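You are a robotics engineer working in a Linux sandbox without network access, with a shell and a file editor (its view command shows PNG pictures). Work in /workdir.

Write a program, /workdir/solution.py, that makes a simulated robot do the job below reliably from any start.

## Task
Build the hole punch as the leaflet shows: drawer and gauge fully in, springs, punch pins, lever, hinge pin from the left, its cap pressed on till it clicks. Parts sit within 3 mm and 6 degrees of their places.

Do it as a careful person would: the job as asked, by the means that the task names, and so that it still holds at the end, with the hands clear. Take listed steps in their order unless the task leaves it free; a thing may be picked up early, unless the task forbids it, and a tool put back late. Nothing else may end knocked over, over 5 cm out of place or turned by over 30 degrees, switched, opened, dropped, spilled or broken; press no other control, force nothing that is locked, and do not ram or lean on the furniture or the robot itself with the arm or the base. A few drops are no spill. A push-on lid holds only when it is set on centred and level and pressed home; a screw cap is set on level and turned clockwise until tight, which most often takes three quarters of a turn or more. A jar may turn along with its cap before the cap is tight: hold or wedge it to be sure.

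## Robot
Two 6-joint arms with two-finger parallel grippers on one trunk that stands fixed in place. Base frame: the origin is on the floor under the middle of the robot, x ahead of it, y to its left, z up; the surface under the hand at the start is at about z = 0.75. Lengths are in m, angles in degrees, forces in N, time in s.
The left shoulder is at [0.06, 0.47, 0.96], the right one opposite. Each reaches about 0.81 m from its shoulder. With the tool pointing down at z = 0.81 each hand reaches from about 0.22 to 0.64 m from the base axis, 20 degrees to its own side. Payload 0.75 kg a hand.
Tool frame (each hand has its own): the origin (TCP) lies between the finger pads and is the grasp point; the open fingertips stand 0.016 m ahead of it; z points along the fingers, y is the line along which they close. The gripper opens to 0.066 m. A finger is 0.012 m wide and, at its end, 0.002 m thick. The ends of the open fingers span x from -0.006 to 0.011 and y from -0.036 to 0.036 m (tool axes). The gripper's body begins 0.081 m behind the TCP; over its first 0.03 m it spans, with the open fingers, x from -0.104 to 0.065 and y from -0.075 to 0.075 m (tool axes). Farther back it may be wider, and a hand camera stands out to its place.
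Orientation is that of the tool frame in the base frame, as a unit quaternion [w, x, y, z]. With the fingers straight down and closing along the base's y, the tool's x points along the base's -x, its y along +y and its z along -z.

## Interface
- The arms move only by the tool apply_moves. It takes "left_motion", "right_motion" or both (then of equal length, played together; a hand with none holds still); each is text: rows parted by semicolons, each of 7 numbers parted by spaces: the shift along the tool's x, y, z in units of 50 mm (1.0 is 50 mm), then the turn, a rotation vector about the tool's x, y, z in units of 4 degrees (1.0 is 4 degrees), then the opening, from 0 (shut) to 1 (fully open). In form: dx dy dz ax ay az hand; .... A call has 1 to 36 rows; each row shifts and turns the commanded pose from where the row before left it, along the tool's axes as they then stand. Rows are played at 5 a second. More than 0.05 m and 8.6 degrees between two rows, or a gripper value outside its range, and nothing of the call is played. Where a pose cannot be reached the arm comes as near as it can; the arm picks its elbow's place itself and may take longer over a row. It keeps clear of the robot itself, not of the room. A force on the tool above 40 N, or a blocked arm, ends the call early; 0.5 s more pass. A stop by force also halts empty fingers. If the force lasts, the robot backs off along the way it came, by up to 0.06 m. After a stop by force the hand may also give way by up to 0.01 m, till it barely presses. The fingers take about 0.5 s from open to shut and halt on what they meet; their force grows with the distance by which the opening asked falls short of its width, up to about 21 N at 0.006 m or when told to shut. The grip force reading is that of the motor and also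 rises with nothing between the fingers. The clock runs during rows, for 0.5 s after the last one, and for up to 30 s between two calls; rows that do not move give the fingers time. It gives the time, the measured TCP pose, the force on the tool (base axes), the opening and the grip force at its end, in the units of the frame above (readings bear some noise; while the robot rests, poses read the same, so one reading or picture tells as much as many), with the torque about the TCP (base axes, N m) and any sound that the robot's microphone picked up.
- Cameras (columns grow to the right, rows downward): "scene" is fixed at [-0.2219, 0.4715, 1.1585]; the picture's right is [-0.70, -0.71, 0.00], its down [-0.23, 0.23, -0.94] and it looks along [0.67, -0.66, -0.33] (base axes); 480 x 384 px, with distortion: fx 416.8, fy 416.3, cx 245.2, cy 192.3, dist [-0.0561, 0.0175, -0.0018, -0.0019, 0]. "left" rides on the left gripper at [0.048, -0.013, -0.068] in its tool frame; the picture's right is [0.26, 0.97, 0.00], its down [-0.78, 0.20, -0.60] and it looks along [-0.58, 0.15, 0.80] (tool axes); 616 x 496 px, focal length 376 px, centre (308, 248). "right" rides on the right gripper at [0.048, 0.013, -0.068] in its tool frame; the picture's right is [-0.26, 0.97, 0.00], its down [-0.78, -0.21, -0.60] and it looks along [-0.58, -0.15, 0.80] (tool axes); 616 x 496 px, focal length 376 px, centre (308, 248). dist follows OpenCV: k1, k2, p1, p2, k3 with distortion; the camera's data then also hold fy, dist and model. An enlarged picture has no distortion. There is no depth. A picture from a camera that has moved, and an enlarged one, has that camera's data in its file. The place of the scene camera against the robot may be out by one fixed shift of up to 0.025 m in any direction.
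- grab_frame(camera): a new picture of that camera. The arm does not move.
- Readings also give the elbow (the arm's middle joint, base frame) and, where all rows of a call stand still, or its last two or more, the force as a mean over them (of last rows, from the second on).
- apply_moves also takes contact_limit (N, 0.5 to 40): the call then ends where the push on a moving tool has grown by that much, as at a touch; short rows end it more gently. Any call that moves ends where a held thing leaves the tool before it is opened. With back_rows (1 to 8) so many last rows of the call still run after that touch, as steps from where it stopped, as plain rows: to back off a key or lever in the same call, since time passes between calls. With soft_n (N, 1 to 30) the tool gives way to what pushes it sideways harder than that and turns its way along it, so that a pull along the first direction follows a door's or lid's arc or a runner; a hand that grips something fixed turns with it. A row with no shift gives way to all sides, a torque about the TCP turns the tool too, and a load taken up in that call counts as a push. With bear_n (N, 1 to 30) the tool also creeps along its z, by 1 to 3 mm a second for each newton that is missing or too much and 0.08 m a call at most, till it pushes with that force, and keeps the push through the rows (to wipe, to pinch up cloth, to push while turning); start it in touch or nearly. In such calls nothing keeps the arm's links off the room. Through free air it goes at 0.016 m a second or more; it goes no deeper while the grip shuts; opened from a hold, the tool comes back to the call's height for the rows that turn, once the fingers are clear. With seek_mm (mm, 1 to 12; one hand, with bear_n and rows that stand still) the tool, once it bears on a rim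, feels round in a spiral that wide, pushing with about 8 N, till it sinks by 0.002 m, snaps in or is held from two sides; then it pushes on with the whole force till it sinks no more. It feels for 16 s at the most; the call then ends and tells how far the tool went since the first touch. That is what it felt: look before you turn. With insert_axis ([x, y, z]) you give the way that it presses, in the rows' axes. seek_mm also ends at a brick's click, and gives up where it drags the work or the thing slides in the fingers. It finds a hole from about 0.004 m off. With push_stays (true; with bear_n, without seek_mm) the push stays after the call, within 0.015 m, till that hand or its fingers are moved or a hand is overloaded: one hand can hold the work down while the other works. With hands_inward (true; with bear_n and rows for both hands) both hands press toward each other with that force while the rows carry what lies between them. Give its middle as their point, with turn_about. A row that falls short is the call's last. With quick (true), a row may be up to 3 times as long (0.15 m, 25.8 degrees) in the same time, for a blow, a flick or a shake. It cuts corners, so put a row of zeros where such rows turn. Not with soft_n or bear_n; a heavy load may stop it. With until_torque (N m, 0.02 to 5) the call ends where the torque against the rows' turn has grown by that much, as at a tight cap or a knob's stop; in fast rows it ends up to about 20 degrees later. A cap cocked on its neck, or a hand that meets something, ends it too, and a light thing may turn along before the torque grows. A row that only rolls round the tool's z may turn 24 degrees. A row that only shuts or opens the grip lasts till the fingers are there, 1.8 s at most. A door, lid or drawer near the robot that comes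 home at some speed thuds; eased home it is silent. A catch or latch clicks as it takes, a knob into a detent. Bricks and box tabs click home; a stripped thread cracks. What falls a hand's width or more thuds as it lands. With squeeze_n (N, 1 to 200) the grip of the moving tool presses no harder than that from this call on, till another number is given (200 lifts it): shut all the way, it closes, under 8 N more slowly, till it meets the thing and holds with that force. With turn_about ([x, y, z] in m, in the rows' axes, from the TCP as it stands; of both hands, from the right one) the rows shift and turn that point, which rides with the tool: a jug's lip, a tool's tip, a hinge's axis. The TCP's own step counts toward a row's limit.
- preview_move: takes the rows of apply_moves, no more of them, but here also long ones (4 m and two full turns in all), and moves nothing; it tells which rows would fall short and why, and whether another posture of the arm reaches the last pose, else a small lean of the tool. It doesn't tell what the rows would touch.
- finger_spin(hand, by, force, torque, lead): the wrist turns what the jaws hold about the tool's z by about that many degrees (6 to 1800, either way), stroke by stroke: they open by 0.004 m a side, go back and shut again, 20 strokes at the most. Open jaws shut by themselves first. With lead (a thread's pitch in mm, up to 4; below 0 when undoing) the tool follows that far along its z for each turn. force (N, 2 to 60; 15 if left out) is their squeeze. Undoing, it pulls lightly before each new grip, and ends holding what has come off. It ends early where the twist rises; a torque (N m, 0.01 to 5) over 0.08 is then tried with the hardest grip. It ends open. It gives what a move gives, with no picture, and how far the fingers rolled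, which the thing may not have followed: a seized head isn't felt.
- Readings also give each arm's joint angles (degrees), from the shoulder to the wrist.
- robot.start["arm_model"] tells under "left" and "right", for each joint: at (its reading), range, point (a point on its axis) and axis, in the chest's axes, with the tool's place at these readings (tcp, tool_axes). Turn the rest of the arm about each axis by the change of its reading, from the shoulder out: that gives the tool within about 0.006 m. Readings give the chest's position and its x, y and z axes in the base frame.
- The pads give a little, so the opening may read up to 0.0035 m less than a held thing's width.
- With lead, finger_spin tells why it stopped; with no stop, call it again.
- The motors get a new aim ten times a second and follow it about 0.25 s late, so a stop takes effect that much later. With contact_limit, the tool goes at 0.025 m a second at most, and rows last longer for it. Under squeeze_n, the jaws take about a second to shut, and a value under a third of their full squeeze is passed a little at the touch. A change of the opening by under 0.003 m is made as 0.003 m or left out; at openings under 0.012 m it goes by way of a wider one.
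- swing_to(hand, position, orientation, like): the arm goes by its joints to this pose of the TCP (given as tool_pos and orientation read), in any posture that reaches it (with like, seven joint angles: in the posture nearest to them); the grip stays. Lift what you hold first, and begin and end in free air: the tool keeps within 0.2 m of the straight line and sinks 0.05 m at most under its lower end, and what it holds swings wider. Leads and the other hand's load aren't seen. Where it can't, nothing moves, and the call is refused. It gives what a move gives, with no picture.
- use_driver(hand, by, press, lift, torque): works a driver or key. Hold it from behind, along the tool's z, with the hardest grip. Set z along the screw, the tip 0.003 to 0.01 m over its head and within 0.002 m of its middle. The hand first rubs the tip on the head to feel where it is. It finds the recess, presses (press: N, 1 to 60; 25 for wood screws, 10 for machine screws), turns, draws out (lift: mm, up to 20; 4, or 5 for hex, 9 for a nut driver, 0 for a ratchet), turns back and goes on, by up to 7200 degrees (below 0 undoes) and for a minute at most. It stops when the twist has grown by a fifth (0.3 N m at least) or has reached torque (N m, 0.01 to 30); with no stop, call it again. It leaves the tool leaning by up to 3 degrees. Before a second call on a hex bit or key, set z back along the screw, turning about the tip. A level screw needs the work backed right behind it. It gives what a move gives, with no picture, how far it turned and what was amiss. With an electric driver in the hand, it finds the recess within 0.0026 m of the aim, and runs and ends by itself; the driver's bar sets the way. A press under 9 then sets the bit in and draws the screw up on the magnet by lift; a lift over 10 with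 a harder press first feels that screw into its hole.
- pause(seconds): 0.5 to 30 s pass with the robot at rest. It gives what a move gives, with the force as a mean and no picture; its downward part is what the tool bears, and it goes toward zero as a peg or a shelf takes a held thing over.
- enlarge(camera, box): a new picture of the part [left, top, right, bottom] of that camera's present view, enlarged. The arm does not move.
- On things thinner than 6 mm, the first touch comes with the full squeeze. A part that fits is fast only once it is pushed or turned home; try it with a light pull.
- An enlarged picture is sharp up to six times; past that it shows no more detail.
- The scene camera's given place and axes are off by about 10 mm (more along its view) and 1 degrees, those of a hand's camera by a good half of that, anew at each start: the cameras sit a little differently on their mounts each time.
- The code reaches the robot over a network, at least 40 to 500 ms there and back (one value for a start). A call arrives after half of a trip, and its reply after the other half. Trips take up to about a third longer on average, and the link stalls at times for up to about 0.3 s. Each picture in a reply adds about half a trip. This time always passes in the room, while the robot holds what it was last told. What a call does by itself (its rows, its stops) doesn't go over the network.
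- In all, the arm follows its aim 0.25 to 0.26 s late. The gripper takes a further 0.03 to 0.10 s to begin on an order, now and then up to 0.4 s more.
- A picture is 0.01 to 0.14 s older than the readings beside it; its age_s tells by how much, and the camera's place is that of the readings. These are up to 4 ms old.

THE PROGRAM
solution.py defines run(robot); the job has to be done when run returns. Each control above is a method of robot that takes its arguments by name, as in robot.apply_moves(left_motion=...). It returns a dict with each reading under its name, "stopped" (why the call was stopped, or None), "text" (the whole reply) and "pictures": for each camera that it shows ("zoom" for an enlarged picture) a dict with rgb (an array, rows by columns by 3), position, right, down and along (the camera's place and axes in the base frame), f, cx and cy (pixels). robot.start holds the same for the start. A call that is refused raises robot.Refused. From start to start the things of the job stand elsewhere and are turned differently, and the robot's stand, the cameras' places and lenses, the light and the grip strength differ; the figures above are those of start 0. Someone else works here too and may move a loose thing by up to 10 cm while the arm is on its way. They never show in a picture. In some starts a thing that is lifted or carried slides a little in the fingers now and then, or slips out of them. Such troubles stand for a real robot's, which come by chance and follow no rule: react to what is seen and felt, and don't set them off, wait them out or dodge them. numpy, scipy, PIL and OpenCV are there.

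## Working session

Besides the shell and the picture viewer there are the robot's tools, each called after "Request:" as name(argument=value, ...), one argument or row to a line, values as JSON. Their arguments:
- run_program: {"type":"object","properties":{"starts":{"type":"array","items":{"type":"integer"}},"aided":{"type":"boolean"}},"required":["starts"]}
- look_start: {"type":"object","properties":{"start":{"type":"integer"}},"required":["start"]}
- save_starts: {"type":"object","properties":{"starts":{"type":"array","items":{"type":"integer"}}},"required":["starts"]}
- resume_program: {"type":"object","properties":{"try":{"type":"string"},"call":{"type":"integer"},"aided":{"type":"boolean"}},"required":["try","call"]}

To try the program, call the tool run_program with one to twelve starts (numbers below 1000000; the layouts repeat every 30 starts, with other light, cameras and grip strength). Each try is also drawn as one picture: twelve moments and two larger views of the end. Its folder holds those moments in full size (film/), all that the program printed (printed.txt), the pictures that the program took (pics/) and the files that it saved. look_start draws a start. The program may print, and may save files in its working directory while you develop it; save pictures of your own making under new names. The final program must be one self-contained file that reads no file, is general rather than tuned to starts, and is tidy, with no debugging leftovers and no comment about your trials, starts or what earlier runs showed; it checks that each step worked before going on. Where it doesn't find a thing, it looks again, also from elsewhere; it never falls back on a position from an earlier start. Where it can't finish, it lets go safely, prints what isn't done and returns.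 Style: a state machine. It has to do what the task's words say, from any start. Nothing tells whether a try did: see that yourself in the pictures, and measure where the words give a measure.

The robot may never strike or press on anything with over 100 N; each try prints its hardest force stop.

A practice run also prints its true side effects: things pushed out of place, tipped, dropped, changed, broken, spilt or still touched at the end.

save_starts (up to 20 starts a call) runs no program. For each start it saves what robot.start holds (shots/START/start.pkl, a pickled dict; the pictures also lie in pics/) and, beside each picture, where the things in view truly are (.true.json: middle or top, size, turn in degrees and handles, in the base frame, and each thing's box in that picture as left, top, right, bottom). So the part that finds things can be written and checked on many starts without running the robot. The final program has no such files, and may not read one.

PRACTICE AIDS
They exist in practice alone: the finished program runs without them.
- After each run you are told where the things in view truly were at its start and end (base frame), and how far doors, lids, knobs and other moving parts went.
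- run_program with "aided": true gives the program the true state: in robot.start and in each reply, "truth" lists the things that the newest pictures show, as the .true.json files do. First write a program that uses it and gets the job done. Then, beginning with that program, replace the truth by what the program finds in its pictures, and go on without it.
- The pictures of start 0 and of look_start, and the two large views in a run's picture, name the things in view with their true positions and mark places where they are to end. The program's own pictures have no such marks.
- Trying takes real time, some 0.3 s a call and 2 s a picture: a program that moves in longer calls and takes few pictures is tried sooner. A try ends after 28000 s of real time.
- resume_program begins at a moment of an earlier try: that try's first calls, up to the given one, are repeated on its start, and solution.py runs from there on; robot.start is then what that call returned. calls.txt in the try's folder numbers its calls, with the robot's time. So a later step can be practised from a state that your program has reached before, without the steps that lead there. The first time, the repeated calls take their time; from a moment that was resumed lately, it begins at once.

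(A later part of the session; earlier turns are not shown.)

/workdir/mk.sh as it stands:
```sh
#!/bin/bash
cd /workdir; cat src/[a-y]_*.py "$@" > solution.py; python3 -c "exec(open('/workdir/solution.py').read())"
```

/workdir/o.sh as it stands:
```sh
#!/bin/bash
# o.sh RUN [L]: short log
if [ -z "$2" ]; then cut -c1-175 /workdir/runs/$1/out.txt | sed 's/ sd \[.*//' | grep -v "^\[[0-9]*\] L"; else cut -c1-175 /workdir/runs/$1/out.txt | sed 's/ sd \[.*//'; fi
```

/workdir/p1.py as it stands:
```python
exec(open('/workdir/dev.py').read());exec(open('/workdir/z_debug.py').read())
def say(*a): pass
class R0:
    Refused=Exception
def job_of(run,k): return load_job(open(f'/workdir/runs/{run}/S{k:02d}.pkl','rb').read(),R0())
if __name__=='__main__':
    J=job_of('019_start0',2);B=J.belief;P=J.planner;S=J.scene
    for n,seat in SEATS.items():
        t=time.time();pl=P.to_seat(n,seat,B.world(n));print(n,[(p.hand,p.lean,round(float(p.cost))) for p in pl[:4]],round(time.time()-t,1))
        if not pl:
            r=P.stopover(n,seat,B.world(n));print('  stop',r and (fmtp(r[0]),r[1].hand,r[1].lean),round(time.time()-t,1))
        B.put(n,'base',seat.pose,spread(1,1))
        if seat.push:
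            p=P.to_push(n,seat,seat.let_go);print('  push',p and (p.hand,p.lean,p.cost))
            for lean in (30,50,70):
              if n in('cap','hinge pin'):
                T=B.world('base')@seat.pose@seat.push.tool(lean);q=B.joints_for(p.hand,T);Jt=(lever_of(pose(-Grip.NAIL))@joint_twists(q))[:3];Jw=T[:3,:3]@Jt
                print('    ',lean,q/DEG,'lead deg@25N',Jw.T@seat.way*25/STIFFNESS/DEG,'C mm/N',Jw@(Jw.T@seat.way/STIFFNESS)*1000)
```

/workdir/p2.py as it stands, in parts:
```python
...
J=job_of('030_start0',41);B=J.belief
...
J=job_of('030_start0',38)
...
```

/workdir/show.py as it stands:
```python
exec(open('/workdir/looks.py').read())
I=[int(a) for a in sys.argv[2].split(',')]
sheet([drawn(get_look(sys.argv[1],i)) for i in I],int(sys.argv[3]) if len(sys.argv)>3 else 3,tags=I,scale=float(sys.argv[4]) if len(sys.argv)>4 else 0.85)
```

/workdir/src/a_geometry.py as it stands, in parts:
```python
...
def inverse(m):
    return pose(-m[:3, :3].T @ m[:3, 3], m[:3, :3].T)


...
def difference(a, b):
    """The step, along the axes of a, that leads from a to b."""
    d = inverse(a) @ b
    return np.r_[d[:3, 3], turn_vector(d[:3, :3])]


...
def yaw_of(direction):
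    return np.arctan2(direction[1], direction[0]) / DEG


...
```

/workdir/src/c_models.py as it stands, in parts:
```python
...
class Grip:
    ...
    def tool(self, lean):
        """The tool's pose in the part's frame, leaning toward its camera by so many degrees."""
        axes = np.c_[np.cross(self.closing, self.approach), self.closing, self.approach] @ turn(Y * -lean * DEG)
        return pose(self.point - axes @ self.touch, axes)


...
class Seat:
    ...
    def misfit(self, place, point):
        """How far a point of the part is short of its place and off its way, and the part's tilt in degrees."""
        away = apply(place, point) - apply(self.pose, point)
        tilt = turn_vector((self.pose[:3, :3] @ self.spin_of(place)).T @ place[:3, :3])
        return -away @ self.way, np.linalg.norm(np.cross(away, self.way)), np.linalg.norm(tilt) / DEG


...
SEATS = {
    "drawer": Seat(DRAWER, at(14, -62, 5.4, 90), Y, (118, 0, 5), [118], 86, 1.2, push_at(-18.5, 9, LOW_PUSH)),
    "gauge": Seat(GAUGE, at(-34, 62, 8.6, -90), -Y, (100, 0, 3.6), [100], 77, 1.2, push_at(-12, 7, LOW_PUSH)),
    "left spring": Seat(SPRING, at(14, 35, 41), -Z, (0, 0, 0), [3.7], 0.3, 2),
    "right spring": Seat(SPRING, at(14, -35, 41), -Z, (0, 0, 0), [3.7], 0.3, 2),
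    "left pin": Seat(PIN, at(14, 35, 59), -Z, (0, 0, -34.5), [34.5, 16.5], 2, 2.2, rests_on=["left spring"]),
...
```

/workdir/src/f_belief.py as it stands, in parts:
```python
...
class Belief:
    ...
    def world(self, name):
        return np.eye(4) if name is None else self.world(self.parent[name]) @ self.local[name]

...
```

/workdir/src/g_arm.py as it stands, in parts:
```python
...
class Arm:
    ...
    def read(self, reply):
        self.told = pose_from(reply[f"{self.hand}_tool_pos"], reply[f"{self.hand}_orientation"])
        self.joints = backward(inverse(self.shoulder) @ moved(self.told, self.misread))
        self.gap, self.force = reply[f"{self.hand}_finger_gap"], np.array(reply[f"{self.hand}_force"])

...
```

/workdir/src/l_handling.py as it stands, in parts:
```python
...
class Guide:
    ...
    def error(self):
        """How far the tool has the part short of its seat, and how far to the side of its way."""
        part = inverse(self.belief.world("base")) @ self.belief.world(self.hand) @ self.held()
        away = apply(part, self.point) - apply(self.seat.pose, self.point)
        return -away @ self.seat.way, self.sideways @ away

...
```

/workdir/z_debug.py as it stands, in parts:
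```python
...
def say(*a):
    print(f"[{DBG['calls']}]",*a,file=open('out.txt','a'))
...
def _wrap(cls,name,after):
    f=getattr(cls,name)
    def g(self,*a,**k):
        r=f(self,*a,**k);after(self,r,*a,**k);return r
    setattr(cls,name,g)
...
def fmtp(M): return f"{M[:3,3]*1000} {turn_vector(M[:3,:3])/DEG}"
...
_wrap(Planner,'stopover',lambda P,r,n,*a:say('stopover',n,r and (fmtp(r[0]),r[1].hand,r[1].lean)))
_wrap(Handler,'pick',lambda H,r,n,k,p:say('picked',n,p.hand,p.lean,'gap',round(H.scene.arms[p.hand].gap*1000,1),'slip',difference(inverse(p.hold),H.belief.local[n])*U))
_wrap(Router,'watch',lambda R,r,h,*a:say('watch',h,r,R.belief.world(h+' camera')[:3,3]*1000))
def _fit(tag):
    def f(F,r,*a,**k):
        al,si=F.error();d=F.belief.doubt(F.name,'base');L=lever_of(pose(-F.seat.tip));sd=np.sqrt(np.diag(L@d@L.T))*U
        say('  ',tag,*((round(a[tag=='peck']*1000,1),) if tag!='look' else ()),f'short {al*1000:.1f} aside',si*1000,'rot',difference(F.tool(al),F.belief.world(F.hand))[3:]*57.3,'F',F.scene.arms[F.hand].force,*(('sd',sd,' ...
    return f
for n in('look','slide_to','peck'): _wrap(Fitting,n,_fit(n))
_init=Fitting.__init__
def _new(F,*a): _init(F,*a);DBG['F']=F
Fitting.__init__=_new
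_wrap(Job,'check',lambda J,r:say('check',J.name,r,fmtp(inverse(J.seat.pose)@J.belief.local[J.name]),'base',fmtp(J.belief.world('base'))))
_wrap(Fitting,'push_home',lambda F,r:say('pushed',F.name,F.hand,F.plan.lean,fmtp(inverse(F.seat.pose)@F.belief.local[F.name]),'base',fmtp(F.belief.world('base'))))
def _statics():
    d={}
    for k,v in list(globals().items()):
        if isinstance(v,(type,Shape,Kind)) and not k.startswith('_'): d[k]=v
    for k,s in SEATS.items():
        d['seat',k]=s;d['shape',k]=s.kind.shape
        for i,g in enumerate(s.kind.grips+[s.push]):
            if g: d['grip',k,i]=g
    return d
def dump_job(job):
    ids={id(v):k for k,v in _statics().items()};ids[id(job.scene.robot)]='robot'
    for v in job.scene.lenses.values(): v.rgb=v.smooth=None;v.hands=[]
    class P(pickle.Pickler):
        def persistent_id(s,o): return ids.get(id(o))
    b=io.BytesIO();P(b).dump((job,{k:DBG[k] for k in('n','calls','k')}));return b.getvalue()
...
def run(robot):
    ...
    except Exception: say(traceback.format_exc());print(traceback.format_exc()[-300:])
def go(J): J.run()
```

```bash
cd /workdir; python3 - <<'P'
s=open('z_debug.py').read()
s=s.replace("_wrap(Handler,'pick',lambda H,r,n,k,p:","_wrap(Handler,'pick',lambda H,r,n,p:")
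a=s.index("def _fit(tag):");b=s.index("def _statics():")
s=s[:a]+'''def _fit(tag):
    def f(F,r,*a,**k):
        al,si=F.error();ex=()
        if tag=='look':
            ex=('base',F.belief.world('base')[:2,3]*1000,round(yaw_of(F.belief.world('base')[:3,0]),1))
            if isinstance(F,Pushing): ex+=('play',difference(np.eye(4),F.belief.local[F.hand])*U)
        say('  ',type(F).__name__[0],F.hand[0],tag,*((round(a[tag=='peck']*1000,1),) if tag!='look' else ()),f'short {al*1000:.1f} aside',np.round(si*1000,1),'rot',np.round(difference(F.tool(al),F.belief.world(F.hand))[3:]*57.3,1),'F',F.scene.arms[F.hand].force,*ex)
    return f
for n in('look','peck'): _wrap(Fitting,n,_fit(n))
_wrap(Guide,'slide_to',_fit('slide'));_wrap(Pushing,'look',_fit('look'))
_wrap(Pushing,'aims_toward',lambda F,r,f:say('   force',F.hand,f))
def _checked(J,r):
    s=SEATS[J.name];say('check',J.name,r,np.array(s.misfit(J.belief.local[J.name],s.tip))*[1000,1000,1],fmtp(inverse(s.pose)@J.belief.local[J.name]),'base',fmtp(J.belief.world('base')))
_wrap(Job,'check',_checked)
_wrap(Handler,'examine',lambda H,r,n:say('examine',n,r,np.array(SEATS[n].misfit(H.belief.local[n],SEATS[n].tip))*[1000,1000,1]))
_wrap(Pushing,'push_home',lambda F,r,b:say('pushed',F.name,F.hand,F.plan.lean,round(F.error()[0]*1000,1),'base',fmtp(F.belief.world('base'))))
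_print=print
def print(*a,**k):
    if 'file' not in k: say('PRINT',*a)
    _print(*a,**k)
'''+s[b:]
s=s.replace("    for v in job.scene.lenses.values(): v.rgb=v.smooth=None;v.hands=[]\n","    for v in job.scene.lenses.values(): v.rgb=v.smooth=None;v.hands=[]\n    job.handler.view=None\n")
s=s.replace("def go(J): J.run()","def go(J): J.run();say('END',f\"cpu {time.process_time()-DBG['t0']:.0f} t {DBG.get('t')}\")")
open('z_debug.py','w').write(s)
P
./mk.sh z_debug.py; cat p2.py; ls shots | head -50; cat shots/0/pics/*scene*.true.json | head -60
```

```text
src=open('/workdir/p1.py').read().split("if __name__")[0];exec(src)
J=job_of('030_start0',41);B=J.belief
st=inverse(B.world('stand'))
for bx,by in((0.375,-0.05),(0.325,-0.15),(0.325,0.05),(0.425,0.05),(0.425,0),(0.375,-0.1)):
  base=pose([bx-0.375,by+0.05,0])
  for n,h in(('cap','right'),('hinge pin','left')):
    seat=SEATS[n];out=[]
    for lean in (30,50,70,85):
        T=base@seat.pose@seat.push.tool(lean);q=B.joints_for(h,T);Jt=(lever_of(pose(-Grip.NAIL))@joint_twists(q))[:3];Jw=T[:3,:3]@Jt
        out.append(f"{lean}: m{joint_margin(q):.0f} lead {np.round(Jw.T@seat.way*25/STIFFNESS/DEG).astype(int)} C {np.round(Jw@(Jw.T@seat.way/STIFFNESS)*1000,1)}")
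    print(bx,by,h[0],' | '.join(out))
for n,h in(('cap','right'),('hinge pin','left')):
  seat=SEATS[n];print([(l,round(J.scene.clearance(h,seat.pose@seat.push.tool(l),0.0,but=(n,'cap'))*1000)) for l in (50,60,70,80,90)], B.joints_for(h,seat.pose@seat.push.tool(70))/DEG)
J=job_of('030_start0',38)
print(open('/workdir/runs/030_start0/track.txt').read().split('\n414')[1][:200])
0
1
10
11
12
13
14
15
16
17
18
19
2
20
21
22
23
24
25
26
27
28
29
3
4
5
6
7
8
9
{"time_s": 0.0, "things": [{"name": "chip drawer", "centre": [0.339, -0.333, 0.771], "size": [0.137, 0.036, 0.018], "yaw": 48.0, "tilt": 0, "foot_top_z": [0.762, 0.78], "box": [296, 209, 353, 220]}, {"name": "paper gauge", "centre": [0.293, 0.213, 0.773], "size": [0.112, 0.018, 0.023], "yaw": -90.0, "tilt": 0, "foot_top_z": [0.762, 0.785], "box": [102, 300, 172, 339]}, {"name": "return spring", "centre": [0.492, 0.041, 0.771], "size": [0.013, 0.013, 0.018], "yaw": 38.0, "tilt": 0, "foot_top_z": [0.762, 0.78], "box": [159, 237, 165, 246]}, {"name": "punch pin", "centre": [0.492, -0.103, 0.783], "size": [0.014, 0.014, 0.042], "yaw": -168.0, "tilt": 0, "foot_top_z": [0.762, 0.804], "box": [210, 208, 217, 226]}, {"name": "return spring", "centre": [0.48, 0.125, 0.771], "size": [0.013, 0.013, 0.018], "yaw": -90.0, "tilt": 0, "foot_top_z": [0.762, 0.78], "box": [126, 251, 134, 261]}, {"name": "punch pin", "centre": [0.508, -0.177, 0.783], "size": [0.014, 0.014, 0.042], "yaw": -115.0, "tilt": 0, "foot_top_z": [0.762, 0.804]}, {"name": "punch lever", "centre": [0.429, 0.225, 0.779], "size": [0.103, 0.11, 0.018], "yaw": -90.0, "tilt": 0, "foot_top_z": [0.77, 0.788], "box": [52, 257, 120, 302]}, {"name": "hinge pin", "centre": [0.434, -0.316, 0.774], "size": [0.012, 0.012, 0.136], "yaw": 0.0, "tilt": 90, "foot_top_z": [0.767, 0.782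], "box": [271, 197, 307, 213]}, {"name": "pin cap", "centre": [0.49, -0.328, 0.774], "size": [0.012, 0.012, 0.016], "yaw": -157.0, "tilt": 90, "foot_top_z": [0.768, 0.78], "box": [274, 196, 281, 202]}, {"name": "punch base", "centre": [0.375, -0.05, 0.806], "size": [0.124, 0.116, 0.086], "yaw": -90.0, "tilt": 0, "foot_top_z": [0.763, 0.849], "box": [190, 197, 270, 269]}, {"name": "punch parts board", "centre": [0.395, -0.05, 0.765], "size": [0.69, 0.28, 0.03], "yaw": -90.0, "tilt": 0, "foot_top_z": [0.75, 0.78], "box": [31, 188, 363, 355]}, {"name": "punch leaflet", "centre": [0.663, -0.062, 0.883], "size": [0.42, 0.193, 0.265], "yaw": -88.0, "tilt": 0, "foot_top_z": [0.75, 1.015], "box": [54, 102, 242, 251]}, {"name": "index card", "centre": [0.66, 0.32, 0.751], "size": [0.127, 0.076, 0.002], "yaw": -87.0, "tilt": 0, "foot_top_z": [0.749, 0.753], "box": [-3, 249, 39, 276]}]}
```

```bash
cd /workdir; cat > lint.py <<'P'
import ast,builtins,symtable,sys,re
src=open(sys.argv[1] if len(sys.argv)>1 else 'solution.py').read();ns={};exec(src,ns)
def walk(t):
    for s in t.get_symbols():
        if s.is_global() and s.is_referenced() and s.get_name() not in ns and not hasattr(builtins,s.get_name()): print('undefined',s.get_name(),t.get_name())
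        if t.get_type()=='function' and s.is_local() and not s.is_referenced() and not s.is_parameter() and s.get_name()!='_' and not any(s.get_name() in [x.get_name() for x in c.get_symbols()] for c in t.get_children()): print('unused local',s.get_name(),t.get_name())
    for c in t.get_children(): walk(c)
walk(symtable.symtable(src,'s','exec'))
tree=ast.parse(src)
defs={n.name for n in ast.walk(tree) if isinstance(n,(ast.FunctionDef,ast.ClassDef))}
stored={n.attr for n in ast.walk(tree) if isinstance(n,ast.Attribute) and isinstance(n.ctx,ast.Store)}|{t.id for c in ast.walk(tree) if isinstance(c,ast.ClassDef) for n in c.body if isinstance(n,ast.Assign) for t in ast.walk(n) if isinstance(t,ast.Name)}
loaded={n.attr for n in ast.walk(tree) if isinstance(n,ast.Attribute) and isinstance(n.ctx,ast.Load)}
names={n.id for n in ast.walk(tree) if isinstance(n,ast.Name) and isinstance(n.ctx,ast.Load)}
print('unused defs',sorted(d for d in defs if d not in loaded|names and not d.startswith('__')))
print('unused attrs',sorted(stored-loaded))
import numpy as np,cv2,itertools,heapq,collections,functools
known=set(dir(np))|set(dir(np.ndarray))|set(dir(cv2))|set(dir(np.linalg))|set(dir(list))|set(dir(dict))|set(dir(str))|set(dir(set))|set(dir(itertools))|set(dir(heapq))
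print('unknown attrs',sorted(loaded-stored-defs-known))
print('unused globals',[k for k in ns if k not in names and not k.startswith('__') and k not in defs])
print('longest',max(map(len,src.split('\n'))),'lines',src.count('\n'))
P
./mk.sh; python3 lint.py; ./mk.sh z_debug.py
```

```text
unused local first draw
unused local normal draw
unused local first add
unused local times timed
unused local bodies clearance
unused local inward _above
unused local level way_to
unused local partner watch
unused local eye hidden
unused local axes survey
unused local near survey
unused local slack genexpr
unused local spin _options
unused local base to_seat
unused local base approach
unused defs ['assume', 'check', 'choose', 'give_up', 'locate', 'on_plane', 'press', 'reachable', 'recover', 'relay', 'yaw_of']
unused attrs ['MM', 'ends', 'index', 'lean', 'line', 'np', 'outline', 'share', 'spread']
unknown attrs ['Counter', 'Refused', 'apply_moves', 'as_matrix', 'as_quat', 'default_rng', 'enlarge', 'equations', 'from_matrix', 'from_quat', 'grab_frame', 'lru_cache', 'neighbors', 'normal', 'reduceat', 'simplices', 'swing_to']
unused globals []
longest 142 lines 2255
```

Request:
run_program(
  starts=[0,1],
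)

```text
start 0: the program ran to its end; ended at 1412 s after 318 calls; force stops 0; side effects: none; picture: runs/034_start0/film.png
truly, at the start (base frame, m): chip drawer middle [0.339, -0.333, 0.771], turned 48.0 degrees; paper gauge middle [0.293, 0.213, 0.773], turned -90.0 degrees; return spring middle [0.492, 0.041, 0.771], turned 38.0 degrees; punch pin middle [0.492, -0.103, 0.783], turned -168.0 degrees; return spring middle [0.48, 0.125, 0.771], turned -90.0 degrees; punch pin middle [0.508, -0.177, 0.783], turned -115.0 degrees; punch lever middle [0.429, 0.225, 0.779], turned -90.0 degrees; hinge pin middle [0.434, -0.316, 0.774], turned 0.0 degrees; pin cap middle [0.49, -0.328, 0.774], turned -157.0 degrees; punch base middle [0.375, -0.05, 0.806], turned -90.0 degrees; punch parts board middle [0.395, -0.05, 0.765], turned -90.0 degrees; punch leaflet middle [0.663, -0.062, 0.883], turned -88.0 degrees; index card middle [0.66, 0.32, 0.751], turned -87.0 degrees
truly, at the end (base frame, m): chip drawer middle [0.39, -0.048, 0.775], turned -87.0 degrees; paper gauge middle [0.293, 0.213, 0.773], turned -90.0 degrees; return spring middle [0.492, 0.041, 0.771], turned 38.0 degrees; punch pin middle [0.492, -0.103, 0.783], turned -168.0 degrees; return spring middle [0.48, 0.125, 0.771], turned -90.0 degrees; punch lever middle [0.429, 0.225, 0.779], turned -90.0 degrees; hinge pin middle [0.434, -0.316, 0.774], turned 0.0 degrees; pin cap middle [0.49, -0.328, 0.774], turned -157.0 degrees; punch base middle [0.375, -0.036, 0.806], turned -87.0 degrees; index card middle [0.66, 0.32, 0.751], turned -87.0 degrees; punch parts board middle [0.395, -0.05, 0.765], turned -90.0 degrees
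truly, parts that move: stationery drawer slides from 0 (shut) to 270 (open) mm: 0 at the start, 0 to 0 on the way, 0 at the end; white-clipped folder cover turns from 0 (shut) to 182 (open) degrees: -0 at the start, -0 to -0 on the way, -0 at the end
Trouble in check: the drawer sits wrongly
Trouble in relay: there is no way to take the drawer
Trouble in locate: the drawer is nowhere to be seen
Trouble in locate: the drawer is nowhere to be seen
Trouble in locate: the drawer is nowhere to be seen
Trouble in relay: there is no way to take the drawer
Trouble in relay: there is no way to take the drawer
Trouble in locate: the drawer is nowhere to be seen
Trouble in locate: the drawer is nowhere to be seen
Not done: drawer, gauge, left spring, right spring, left pin, right pin, lever, hinge pin, cap

start 1: the program ran to its end; ended at 1401 s after 274 calls; force stops 0; side effects: none; picture: runs/034_start1/film.png
truly, at the start (base frame, m): chip drawer middle [0.255, -0.311, 0.771], turned -90.0 degrees; paper gauge middle [0.272, 0.27, 0.773], turned 86.0 degrees; return spring middle [0.418, 0.043, 0.771], turned -125.0 degrees; punch pin middle [0.471, -0.124, 0.783], turned 171.0 degrees; return spring middle [0.465, 0.163, 0.771], turned -157.0 degrees; punch pin middle [0.419, -0.218, 0.783], turned -47.0 degrees; punch lever middle [0.379, 0.225, 0.779], turned -90.0 degrees; hinge pin middle [0.385, -0.316, 0.774], turned 0.0 degrees; pin cap middle [0.44, -0.328, 0.774], turned -157.0 degrees; punch base middle [0.325, -0.05, 0.806], turned -90.0 degrees; punch parts board middle [0.345, -0.05, 0.765], turned -90.0 degrees; punch leaflet middle [0.596, -0.069, 0.883], turned -90.0 degrees
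truly, at the end (base frame, m): chip drawer middle [0.339, -0.063, 0.775], turned -90.0 degrees; paper gauge middle [0.272, 0.27, 0.773], turned 86.0 degrees; return spring middle [0.418, 0.043, 0.771], turned -124.0 degrees; punch pin middle [0.471, -0.124, 0.783], turned 171.0 degrees; return spring middle [0.465, 0.163, 0.771], turned -157.0 degrees; punch pin middle [0.419, -0.218, 0.783], turned -47.0 degrees; punch lever middle [0.379, 0.225, 0.779], turned -90.0 degrees; hinge pin middle [0.385, -0.316, 0.774], turned 0.0 degrees; pin cap middle [0.44, -0.328, 0.774], turned -157.0 degrees; punch base middle [0.325, -0.05, 0.806], turned -90.0 degrees; punch parts board middle [0.345, -0.05, 0.765], turned -90.0 degrees
truly, parts that move: manila folder cover turns from 0 (shut) to 182 (open) degrees: -0 at the start, -0 to -0 on the way, -0 at the end; white-clipped folder cover turns from 0 (shut) to 182 (open) degrees: -0 at the start, -0 to -0 on the way, -0 at the end
Trouble in check: the drawer sits wrongly
Trouble in relay: there is no way to take the drawer
Trouble in relay: there is no way to take the drawer
Trouble in locate: the drawer is nowhere to be seen
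Trouble in locate: the drawer is nowhere to be seen
Trouble in locate: the drawer is nowhere to be seen
Trouble in locate: the drawer is nowhere to be seen
Trouble in locate: the drawer is nowhere to be seen
Trouble in locate: the drawer is nowhere to be seen
Not done: drawer, gauge, left spring, right spring, left pin, right pin, lever, hinge pin, cap
```

```bash
cd /workdir; ./o.sh 034_start0 L | head -120
```

```text
[0] ==== S01 survey None None cpu 0 t None
[11] fingers right True [ 0.85  5.05 -7.1  -0.02  0.36 -0.16]
[12] board right True
[14] L1 right z1.0 board:0.94/390(1.5,0.4d) base:0.73/154(0.7,0.1d)
[16] L2 right z1.0 board:0.91/477(0.5,0.2d) base:0.57/209(0.2,0.1d)
[18] L3 right z1.0 board:0.92/475(1.1,0.5d) base:0.77/118(0.3,0.0d)
[20] L4 right z1.0 board:0.85/490(0.3,0.1d)
[22] L5 right z1.0 board:0.89/490(0.5,0.1d) base:0.80/244(0.3,0.1d)
[22] find hinge pin [  58.47 -209.55   12.47] [  0.86  -0.7  -91.92] cpu 3
[22] find cap [ 114.9  -270.     11.69] [ 0.09 -0.1  90.49] cpu 3
[22] find drawer [  -2.36 -246.32    0.47] [  -0.14    0.86 -132.3 ] cpu 13
[22] find right pin [116.99 -52.93  34.38] [ 0.11 -0.01  0.33] cpu 14
[22] find left pin [ 133.28 -126.93   34.07] [-0.13 -0.31 -0.12] cpu 15
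[30] fingers left True [-1.59  2.05  3.98  0.04  0.24  0.29]
[31] board left True
[33] L6 left z1.0 board:0.84/367(1.3,0.2d) base:0.77/135(0.4,0.1d)
[35] L7 left z1.0 board:0.79/441(0.4,0.5d) base:0.76/148(0.4,0.1d)
[37] L8 left z1.0 board:0.77/490(1.6,0.5d) base:0.74/105(0.1,0.1d)
[39] L9 left z1.0 board:0.87/490(0.5,0.2d) base:0.78/234(0.3,0.1d)
[39] find lever [ 98.59 274.9   18.81] [-0.34  0.03 -0.16] cpu 18
[39] find gauge [-82.22 307.     0.03] [ -0.18   0.41 -89.95] cpu 25
[39] find right spring [116.01  91.67  -0.04] [-0.07  0.55  0.17] cpu 25
[39] find left spring [104.59 176.17  -0.08] [-0.39  0.42 -0.21] cpu 33
[40] ==== S02 choose None None cpu 33 t 117.8
[40] ==== S03 pick drawer ('right', 20) cpu 33 t 117.8
[42] L10 right z1.0 board:1.00/115(0.9,0.1d) drawer:0.95/189(1.3,0.2d)
[43] L11 right z1.0 board:1.00/120(0.1,0.0d) drawer:0.95/190(0.1,0.1d)
[45] L12 right z1.0 board:0.99/105(0.3,0.0d) drawer:0.94/233(0.3,0.1d)
[51] L13 right z1.0 board:1.00/77(0.2,0.0d) drawer:0.85/271(0.6,0.9d)
[51] picked drawer right 20 gap 29.7 slip [-1.12  0.12  0.21  0.85  0.19  0.07]
[51] ==== S04 insert drawer ('right', 20) cpu 33 t 140.8
[52] watch left True [-139.32   25.38  273.47]
[53] L14 left z1.0 board:0.93/490(1.0,0.1d) base:0.80/489(0.3,0.1d)
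[57] L15 left z1.0 board:0.95/330(0.4,0.1d) base:0.80/490(0.1,0.0d) drawer:0.77/76(1.0,0.6d)
[58] L16 left z5.0 board:0.99/76(0.0,0.0d) base:0.78/475(0.0,0.1d) drawer:0.73/376(1.1,1.5d)
[59] L17 right z1.0 board:0.90/79(0.8,0.3d) base:0.75/409(0.2,0.1d) drawer:0.89/260(0.9,0.6d)
[60] L18 right z2.2 board:0.58/9!(0.0,0.0d) base:0.71/291(0.1,0.1d) drawer:0.81/319(0.2,0.1d)
[60]    F r look short 128.1 aside [-0.3 -1.3] rot [-0.3 -2.4 -0.2] F [ 1.7  2.  -1.3] base [0.02 0.12] -0.0
[61]    F r slide 123.0 short 123.8 aside [-0.4  0.8] rot [-0.2  0.3 -0.1] F [ 0.6 -0.8 -2.2]
[62] L19 left z5.0 board:0.99/85(0.1,0.0d) base:0.76/490(0.1,0.1d) drawer:0.84/338(1.8,0.2d)
[63] L20 right z2.2 base:0.70/290(0.8,0.1d) drawer:0.82/338(0.1,0.1d)
[63]    F r look short 121.8 aside [1.3 1.3] rot [ 0.2  0.3 -0.1] F [ 0.6 -0.8 -2.2] base [0.13 0.08] -0.0
[64]    F r slide 123.0 short 122.6 aside [-0.  -0.9] rot [-0.  -0.1  0.2] F [ 1.1  1.  -0.5]
[65] L21 left z5.0 board:0.99/86(0.1,0.0d) base:0.77/490(0.2,0.0d) drawer:0.87/332(0.8,0.1d)
[66] L22 right z2.2 base:0.74/290(0.4,0.0d) drawer:0.82/316(0.0,0.0d)
[66]    F r look short 122.8 aside [-0.4 -0.4] rot [-0.2 -0.1  0.3] F [ 1.1  1.  -0.5] base [0.25 0.04] -0.1
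[67]    F r peck 113.5 short 118.6 aside [0.4 3.4] rot [-0.2  0.6  0.2] F [-8.4 -9.5  4.4]
[68]    F r peck 113.5 short 114.4 aside [-0.4  0.2] rot [-0.2  0.  -0.1] F [-7.3 -6.3  2.3]
[69] L23 left z4.9 board:1.00/77(0.0,0.0d) base:0.78/490(0.1,0.1d) drawer:0.92/227(0.3,0.0d)
[70] L24 right z2.2 base:0.73/306(0.2,0.1d) drawer:0.89/227(0.0,0.0d)
[70]    F r look short 114.4 aside [-0.3  0.1] rot [-0.2  0.  -0.1] F [-7.3 -6.3  2.3] base [0.28 0.01] -0.1
[71]    F r slide 86.0 short 88.3 aside [0.  0.3] rot [-0.3  0.1 -0.1] F [-3.6 -3.4  0.9]
[72] L25 left z4.7 board:0.99/33(0.2,0.0d) base:0.76/489(0.3,0.1d) drawer:0.89/65(0.2,0.1d)
[73] L26 right z2.2 board:0.94/14!(0.0,0.0d) base:0.76/439(0.5,0.4d) drawer:0.79/140(0.0,0.0d)
[73]    F r look short 87.7 aside [0.2 0.6] rot [-0.4 -0.2 -0.2] F [-3.6 -3.4  0.9] base [0.14 0.08] -0.2
[74]    F r slide 85.0 short 87.1 aside [0.3 0.5] rot [-0.2  0.1 -0. ] F [-3.6 -4.   1. ]
[75] L27 left z4.7 board:1.00/28(0.0,0.0d) base:0.75/473(0.1,0.2d) drawer:0.91/56(0.1,0.1d)
[76] L28 right z2.2 board:0.94/14!(0.0,0.0d) base:0.75/443(0.2,0.3d) drawer:0.79/137(0.0,0.0d)
[76]    F r look short 86.9 aside [0.1 0.6] rot [-0.3 -0.  -0.1] F [-3.6 -4.   1. ] base [0.19 0.07] -0.2
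[78] ==== S05 check drawer ('right', 20) cpu 36 t 195.8
[79] L29 left z1.0 board:0.94/272(0.4,0.0d) base:0.79/447(0.1,0.0d) drawer:0.86/82(1.5,1.2d)
[80] L30 left z4.5 board:0.99/50(0.0,0.0d) base:0.90/148(0.1,0.0d) drawer:0.70/352(1.2,1.3d)
[82] watch right True [  13.28 -207.65  186.82]
[83] L31 right z1.0 board:0.96/484(0.3,0.2d) base:0.82/490(0.2,0.1d) drawer:0.84/206(0.4,1.1d)
[84] L32 right z2.0 board:0.82/205(0.0,0.0d) base:0.82/267(0.0,0.1d) drawer:0.84/404(0.1,0.3d)
[84] examine drawer True [86.47  0.41  2.07]
[84] check drawer push [86.47  0.41  2.07] [-86.25  -0.14  -3.68] [ 0.89 -1.86 -0.07] base [0.19 0.1  0.28] [-0.06 -0.01 -0.14]
[84] ==== S06 push drawer ('right', 20) cpu 37 t 204.3
[86] L33 right z1.0 board:0.88/200(0.9,0.2d)
[86]    P r look short 98.9 aside [ 1.9 -2.3] rot [ 0.6  0.1 -0. ] F [ 4.3  2.2 -1.1] base [0.19 0.1 ] -0.1 play [-0.49  0.26 -0.02  0.11 -0.1   0.02]
[88]    P r slide 58.2 short 58.5 aside [-1.7  1.7] rot [-0.4  0.5 -0.2] F [-4.6 -1.7 -1.3]
[89] L34 right z1.0 board:0.92/136(0.5,0.1d) base:0.16/18!(0.0,0.0d)
[89]    P r look short 58.6 aside [-1.   1.6] rot [-0.4  0.4 -0.3] F [-4.6 -1.7 -1.3] base [0.19 0.1 ] -0.1 play [-0.58  0.02  0.05  0.08 -0.12  0.  ]
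[90]    P r slide 28.2 short 29.0 aside [-0.9  0.6] rot [-0.2  0.2 -0.3] F [-3.4 -2.  -0.3]
[91] L35 right z1.0 board:0.87/197(0.1,0.1d) base:0.59/73(0.5,0.3d)
[91]    P r look short 28.7 aside [-1.5  0.6] rot [-0.1  0.2 -0.2] F [-3.4 -2.  -0.3] base [ 0.33 -0.34] 0.1 play [-0.47  0.08  0.01  0.08 -0.13 -0.02]
[92]    P r slide -5.0 short 0.2 aside [0.6 3. ] rot [-0.2  0.6  0.3] F [-2.2 -4.5 -0.3]
[93] L36 right z1.0 board:0.88/269(0.2,0.1d) base:0.75/121(0.2,0.2d)
[93]    P r look short 0.0 aside [0.4 3.2] rot [0.  0.6 0.4] F [-2.2 -4.5 -0.3] base [ 0.28 -0.54] 0.4 play [-0.31 -0.05  0.09  0.14 -0.15 -0.03]
[93] pushed drawer right 32 0.0 base [ 0.28 -0.54  0.28] [-0.06 -0.01  0.38]
[94] ==== S07 check drawer ('right', 20) cpu 37 t 226.0
[95] L37 right z1.0 board:0.88/215(0.2,0.1d) base:0.72/94(0.0,0.0d)
[96] L38 right z3.2 board:0.53/48(0.1,0.0d) base:0.92/13!(0.0,0.0d)
[97] watch right True [  12.86 -151.21  186.68]
[98] L39 right z1.0 board:0.95/276(0.3,0.2d) base:0.79/405(0.7,0.2d) drawer:0.70/88(1.0,0.4d)
[99] L40 right z3.8 board:0.74/92(0.1,0.0d) base:0.72/479(1.4,0.8d) drawer:0.77/256(2.8,0.4d)
[99] examine drawer True [-0.61  3.56  0.58]
[99] check drawer push [-0.61  3.56  0.58] [ 0.61 -0.28 -3.27] [-0.49  0.09 -0.3 ] base [-0.03  0.19 -0.56] [-0.62  0.14  0.11]
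[99] ==== S08 push drawer ('right', 20) cpu 38 t 231.8
[101] L41 right z1.0 board:0.86/259(0.6,0.1d) base:0.64/84(0.2,0.1d)
[101]    P r look short 9.5 aside [-0.2 -1.1] rot [ 0.1  0.1 -0.3] F [ 0.9  0.2 -0.7] base [-0.06  0.17] 0.1 play [-0.46  0.11  0.01  0.09 -0.09 -0.02]
[105]    P r slide -9.0 short 0.1 aside [2.6 4.1] rot [0.  0.8 0.7] F [-4.7 -7.2 -1.5]
[106] L42 right z1.0 board:0.86/267(0.2,0.1d) base:0.75/128(0.2,0.4d)
[106]    P r look short 0.3 aside [2.3 4.1] rot [0.4 0.9 0.9] F [-4.7 -7.2 -1.5] base [-0.01  0.3 ] 0.5 play [-0.21  0.06  0.14  0.14 -0.11 -0.02]
[106] pushed drawer right 32 0.3 base [-0.01  0.3  -0.57] [-0.54  0.25  0.49]
[107] ==== S09 check drawer ('right', 20) cpu 39 t 250.8
[108] L43 right z1.0 board:0.88/219(0.2,0.0d) base:0.70/110(0.1,0.1d)
[109] L44 right z3.1 board:0.53/47(0.1,0.0d) base:0.90/25(0.1,0.0d)
[110] watch right True [  14.58 -151.47  184.66]
[111] L45 right z1.0 board:0.96/444(0.5,0.1d) base:0.82/490(0.7,0.5d) drawer:0.71/75(0.5,0.4d)
[112] L46 right z4.9 board:0.85/124(0.1,0.0d) base:0.65/272(0.1,0.3d) drawer:0.71/286(3.1,0.4d)
[112] examine drawer True [-0.58  3.84  0.53]
[112] check drawer push [-0.58  3.84  0.53] [ 0.55 -0.23 -2.91] [0.25 0.45 0.11] base [ 0.11  0.6  -0.11] [-0.31  0.1   0.2 ]
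[112] ==== S10 push drawer ('right', 20) cpu 40 t 256.0
[114] L47 right z1.0 board:0.87/248(0.3,0.1d) base:0.71/104(0.1,0.1d)
[114]    P r look short 11.6 aside [ 0.9 -0.5] rot [0.4 0.2 0.1] F [ 1.7  0.8 -1.7] base [0.11 0.59] 0.2 play [-0.28  0.04 -0.06  0.07 -0.06 -0.02]
[117]    P r slide -13.0 short -2.3 aside [6.2 2.8] rot [0.5 0.7 0.8] F [-0.5 -5.2 -0.3]
[118] L48 right z1.0 board:0.88/256(0.2,0.1d) base:0.75/143(1.3,0.5d)
[118]    P r look short -0.4 aside [5.2 2.9] rot [0.9 0.7 1.2] F [-0.5 -5.2 -0.3] base [0.5  1.74] 0.7 play [ 0.02  0.23  0.13  0.11 -0.07 -0.03]
[118] pushed drawer right 32 -0.4 base [ 0.5   1.74 -0.07] [-0.27  0.15  0.72]
[119] ==== S11 check drawer ('right', 20) cpu 40 t 271.9
[120] L49 right z1.0 board:0.88/246(0.3,0.1d) base:0.75/126(0.2,0.1d)
[121] L50 right z3.1 board:0.55/71(0.1,0.0d) base:0.89/52(0.2,0.1d)
[122] watch right True [  16.47 -152.15  186.01]
[123] L51 right z1.0 board:0.96/456(0.3,0.1d) base:0.82/490(0.6,0.2d) drawer:0.76/75(0.5,0.3d)
[124] L52 right z4.9 board:0.84/124(0.1,0.0d) base:0.67/266(1.2,0.5d) drawer:0.71/360(2.7,0.9d)
[124] examine drawer True [0.44 3.63 0.71]
[124] check drawer push [0.44 3.63 0.71] [-0.48 -0.03 -2.63] [0.47 0.47 0.25] base [0.53 3.45 0.12] [-0.47 -0.11  0.55]
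[124] ==== S12 push drawer ('right', 20) cpu 41 t 276.6
[126] L53 right z1.0 board:0.87/279(0.2,0.1d) base:0.62/76(0.6,0.1d)
```

```bash
cd /workdir; ./o.sh 034_start1 | head -70
```

```text
[0] ==== S01 survey None None cpu 0 t None
[11] fingers right True [ 2.08  1.98 -5.59  0.14  0.42  0.58]
[12] board right True
[22] find hinge pin [  58.12 -209.35   11.94] [  1.86   2.2  -90.55] cpu 3
[22] find cap [ 114.82 -270.04   11.46] [ 0.09  0.06 89.94] cpu 3
[22] find drawer [ -69.93 -310.     -0.29] [-0.52  0.39 89.92] cpu 14
[22] find right pin [  93.59 -168.24   34.26] [-0.07 -0.    0.01] cpu 15
[22] find left pin False cpu 56
[30] fingers left True [-1.49  3.6  11.03  0.14 -0.51 -0.17]
[31] board left True
[39] find lever [ 98.89 274.94  18.36] [-0.16  0.1  -0.09] cpu 58
[39] find gauge [-56.33 276.06  -0.16] [ 0.19 -0.16 86.  ] cpu 65
[39] find right spring [92.64 93.51 -0.1 ] [0.03 0.21 0.03] cpu 66
[39] find left spring [139.95 213.69  -0.05] [-0.09  0.12 -0.17] cpu 66
[40] ==== S02 choose None None cpu 66 t 119.5
[40] ==== S03 pick drawer ('right', 20) cpu 66 t 119.5
[54] picked drawer right 20 gap 29.6 slip [-0.9  -0.23  0.17  0.37  0.34  0.14]
[54] ==== S04 insert drawer ('right', 20) cpu 67 t 148.3
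[55] watch left True [-163.53   -3.78  203.16]
[62]    F r look short 131.0 aside [-3.1  2.5] rot [-0.3 -0.1 -0.3] F [ 0.   0.2 -1.2] base [ 0.03 -0.16] 0.0
[63]    F r slide 123.0 short 123.1 aside [1.6 0. ] rot [0.1 0.2 0.1] F [ 1.6  0.5 -2.5]
[65]    F r look short 122.5 aside [1.9 0.2] rot [-0.1  0.1 -0.2] F [ 1.6  0.5 -2.5] base [ 0.11 -0.64] -0.2
[66]    F r slide 123.0 short 122.2 aside [ 0.9 -0.2] rot [-0.  -0.1 -0.1] F [ 0.7  0.7 -2.9]
[68]    F r look short 123.4 aside [ 0.4 -0.2] rot [-0.2  0.1  0.2] F [ 0.7  0.7 -2.9] base [-0.05 -0.39] -0.2
[69]    F r peck 113.5 short 113.9 aside [0.7 0.4] rot [-0.   0.2  0.3] F [-3.6 -4.6  1.8]
[71]    F r look short 113.2 aside [0.6 0.5] rot [-0.2  0.2  0. ] F [-3.6 -4.6  1.8] base [ 0.17 -0.54] -0.3
[72]    F r slide 86.0 short 87.0 aside [0.  0.1] rot [-0.2  0.2  0.1] F [ 0.4  0.1 -2.9]
[74]    F r look short 86.4 aside [0.2 0.2] rot [-0.4 -0.1  0.1] F [ 0.4  0.1 -2.9] base [-0.03 -0.65] -0.4
[76] ==== S05 check drawer ('right', 20) cpu 69 t 184.1
[77] watch right True [  12.52 -207.24  187.19]
[79] examine drawer True [87.27  0.84  2.52]
[79] check drawer push [87.27  0.84  2.52] [-86.94   0.43  -4.28] [ 0.32 -2.48 -0.24] base [ 0.15 -0.32  0.18] [ 0.   -0.01 -0.28]
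[79] ==== S06 push drawer ('right', 20) cpu 70 t 187.0
[81]    P r look short 101.0 aside [-2.1  1.2] rot [-0.3  0.5 -0.1] F [-1.7 -1.4 -2.2] base [ 0.15 -0.33] -0.3 play [-0.05  0.28 -0.21  0.19  0.02  0.01]
[84]    P r slide 57.7 short 58.2 aside [1.2 0.5] rot [-0.3  0.  -0.2] F [ 1.1  0.2 -0.7]
[85]    P r look short 57.2 aside [ 0.8 -0.2] rot [-0.1 -0.1  0. ] F [ 1.1  0.2 -0.7] base [ 0.26 -0.81] -0.1 play [-0.05  0.37 -0.25  0.1   0.01 -0.05]
[86]    P r slide 27.7 short 28.5 aside [ 0.6 -0. ] rot [-0.2  0.2  0.1] F [-1.9 -1.5 -1.4]
[87]    P r look short 29.0 aside [ 0.4 -0.2] rot [-0.   0.1  0.2] F [-1.9 -1.5 -1.4] base [-0.06 -0.56] 0.1 play [-0.21  0.37 -0.28  0.14 -0.05 -0.07]
[88]    P r slide -5.0 short 0.6 aside [2.4 0.3] rot [0.1 0.4 0.4] F [-1.  -4.7  0. ]
[89]    P r look short 1.2 aside [2.1 0.3] rot [0.2 0.4 0.5] F [-1.  -4.7  0. ] base [-0.09 -0.41] 0.2 play [-0.14 -0.02 -0.43  0.16 -0.03 -0.08]
[89] pushed drawer right 32 1.2 base [-0.09 -0.41  0.18] [ 0.01 -0.01  0.23]
[90] ==== S07 check drawer ('right', 20) cpu 70 t 209.5
[93] watch right True [  32.11 -146.81  186.01]
[95] examine drawer True [-0.79  4.09  0.41]
[95] PRINT Trouble in check: the drawer sits wrongly
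[95] ==== S08 recover drawer ('right', 20) cpu 71 t 215.5
[99] ==== S09 choose drawer ('right', 20) cpu 72 t 236.2
[99] ==== S10 relay drawer None cpu 72 t 236.2
[99] stopover drawer None
[99] PRINT Trouble in relay: there is no way to take the drawer
[99] ==== S11 recover drawer None cpu 78 t 236.2
[102] ==== S12 choose drawer None cpu 78 t 254.3
[102] ==== S13 locate drawer None cpu 78 t 254.3
[108] find drawer False cpu 106
[114] find drawer False cpu 163
[120] find drawer [ 167.11 -345.47   18.07] [129.28 113.23  -4.71] cpu 248
[120] ==== S14 choose drawer None cpu 248 t 348.1
[120] ==== S15 relay drawer None cpu 248 t 348.1
[120] stopover drawer None
[120] PRINT Trouble in relay: there is no way to take the drawer
[120] ==== S16 recover drawer None cpu 249 t 348.1
[125] ==== S17 choose drawer None cpu 249 t 398.2
[125] ==== S18 locate drawer None cpu 249 t 398.2
[129] find drawer False cpu 257
[137] find drawer False cpu 349
[143] find drawer False cpu 458
[145] find drawer False cpu 693
[145] PRINT Trouble in locate: the drawer is nowhere to be seen
[145] ==== S19 recover drawer None cpu 693 t 509.4
[150] ==== S20 choose drawer None cpu 693 t 564.8
```

```bash
cd /workdir; python3 show.py 034_start0 11,16,32,40,46,52 3 1.0; cat refit.py r3.py looks.py
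```

```text
exec(open('/workdir/looks.py').read())
def views_of(name,runs,minc=60,every=1):
    out=[]
    for r in runs:
        for f in sorted(glob.glob(f'/workdir/runs/{r}/L*.pkl'))[::every]:
            i=int(f[-7:-4]);d=pickle.load(open(f,'rb'))
            if name in d['fits']:
                v=get_look(r,i);screen(v,[name]);v.place=d['things'][name];v.tag=f'{r[:3]}/{i}'
                if Edges(v,shape_of(name),v.place).count>minc: out.append(v)
    return out
def refit(make,p,views,sig,rounds=6,first=spread(1.5,1.5),hold=spread(3,3),minsup=0.5):
    keys=[k for k in p if sig.get(k,1.5)>0];p0=dict(p);p=dict(p)
    for it in range(rounds):
        s=make(p).finish();D=np.array([(make({**p,k:p[k]+0.01}).corners-s.corners)/0.01 for k in keys])
        H=np.diag([1/sig.get(k,1.5)**2 for k in keys]);g=H@np.array([p0[k]-p[k] for k in keys]);sup=[]
        for v in views:
            if not hasattr(v,'p0'): v.p0=v.place
            f=fit_shape([(v,s)],v.p0,hold,v.place,first if it<2 else spread(0.3,0.3));v.place=f.pose;v.sup=f.support;sup.append(f.support)
            if f.support<minsup: continue
            e=Edges(v,s,f.pose,3,1500);off,mer=e.peaks(14);px=v.f/np.linalg.norm(apply(inverse(v.camera)@f.pose,s.middle))*MM
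            wd=max(1.0,px*[0.8,0.6,0.4,0.3,0.25,0.2][min(it,5)]);aim,w=nearest_peaks(off,mer,np.zeros(e.count),wd)
            i,j=s.ends[s.line[e.index]].T;sh=s.share[e.index][None,:,None];Jp=np.einsum('knc,nc->nk',D[:,i]*(1-sh)+D[:,j]*sh,e.gradient)
            A=np.c_[Jp,e.jacobian];W=w/(3*wd**2)*min(1,500/e.count);N=(A*W[:,None]).T@A;b=(A*W[:,None]).T@aim;n=len(keys)
            N[n:,n:]+=np.linalg.inv(hold);K=N[:n,n:]@np.linalg.inv(N[n:,n:]);H=H+N[:n,:n]-K@N[n:,:n];g=g+b[:n]-K@b[n:]
        st=np.linalg.solve(H,g)*1.4
        for k,d in zip(keys,st): p[k]+=d
        print(it,'support %.3f'%np.mean(sup),'used',int((np.array(sup)>minsup).sum()),'/',len(sup),'step %.2f'%np.abs(st).max())
    sd=np.sqrt(np.diag(np.linalg.inv(H)));print(', '.join(f'{k}={p[k]:.2f}({d:.2f})' for k,d in zip(keys,sd)));return p,make(p).finish()
def showfit(views,s,idx,cols=2,scale=1.5):
    sheet([overlay(views[i],[(s,views[i].place)],2) for i in idx],cols,tags=[views[i].tag+' %.2f'%views[i].sup for i in idx],scale=scale/2)
def arc(r,c,a0,a1,n=4): a=np.radians(np.linspace(a0,a1,n+1));return np.c_[np.cos(a),np.sin(a)]*r+c
exec(open('/workdir/refit.py').read())
def octo(prof): return np.vstack([layer(octagon(w),x,0) for x,w in prof])
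def hinge(p):
    s=Shape().solid(octo([(-p['k'],p['w2']),(-p['k1'],p['w']),(0,p['w'])]))
    return s.lathe([(0,p['r']),(p['t'],p['r']),(p['L'],p['r2'])],axis=0,creases=False).draw(circle(p['r2'],sides=8),p['L'],0)
def cap(p):
    return Shape().solid(octo([(-p['k'],p['w2']),(-p['k1'],p['w']),(0,p['w'])])).draw(octagon(p['b']),0,0)
V=views_of('hinge pin',['028_start0','029_start0','030_start0'],40)
p,s=refit(hinge,dict(k=12,k1=11,w=12,w2=10.4,r=2.5,t=122,L=124.5,r2=1.3),V,dict(w=0.1,L=0.3),6,spread(1,[8,1,1]),spread(2,[15,2,2]))
print([(v.tag,round(float(v.sup),2)) for v in V]);ims=[overlay(V[i],[(s,V[i].place)],1) for i in(-4,-7,-8)]
V=views_of('cap',['030_start0'],30)
p,s=refit(cap,dict(k=16,k1=14.8,w=12,w2=10,b=6),V,dict(w=0.05,k=0.1,b=0),6,spread(1.5,[5,2,2]),spread(3,[10,4,4]))
print([(v.tag,round(float(v.sup),2)) for v in V]);ims+=[overlay(V[i],[(s,V[i].place)],1) for i in(1,2,3)]
sheet(ims,3,scale=0.85)
exec(open('/workdir/dev.py').read())
def shape_of(n): return BOARD if n is None else BASE if n=='base' else SEATS[n].kind.shape
def get_look(run,i):
    d=pickle.load(open(f'/workdir/runs/{run}/L{i:03d}.pkl','rb'))
    v=View(dict(rgb=cv2.imdecode(d['jpg'],1)[:,:,::-1].copy(),f=d['f'],cx=d['centre'][0]+.5,cy=d['centre'][1]+.5),d['camera']);h=d['hand'];o=other(h)
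    v.hands=[(make_fingers(round(d['tools'][h][1]/MM,1)),d['tools'][h][0],0.7*MM),(make_fingers(round(d['tools'][o][1]/MM),True),d['tools'][o][0],1.5*MM)];v.d=d;v.hand=h
    return v
def screen(v,but): v.screens=v.hands+[(shape_of(n),p,0.) for n,p in v.d['things'].items() if n not in but]
def drawn(v):
    im=(255*(v.rgb/255.)**0.85).astype(np.uint8).copy();cols=[(255,0,255),(0,200,0),(0,160,255),(255,128,0)]
    for i,(n,p) in enumerate(v.d['things'].items()):
        screen(v,[n]);e=Edges(v,shape_of(n),p,5,900);x,y=np.round(e.pixels).astype(int).T
        c=cols[min(i,2) if n in v.d['fits'] else 3];im[y,x]=c;im[y,x+1]=c;im[y+1,x]=c
    return im
```

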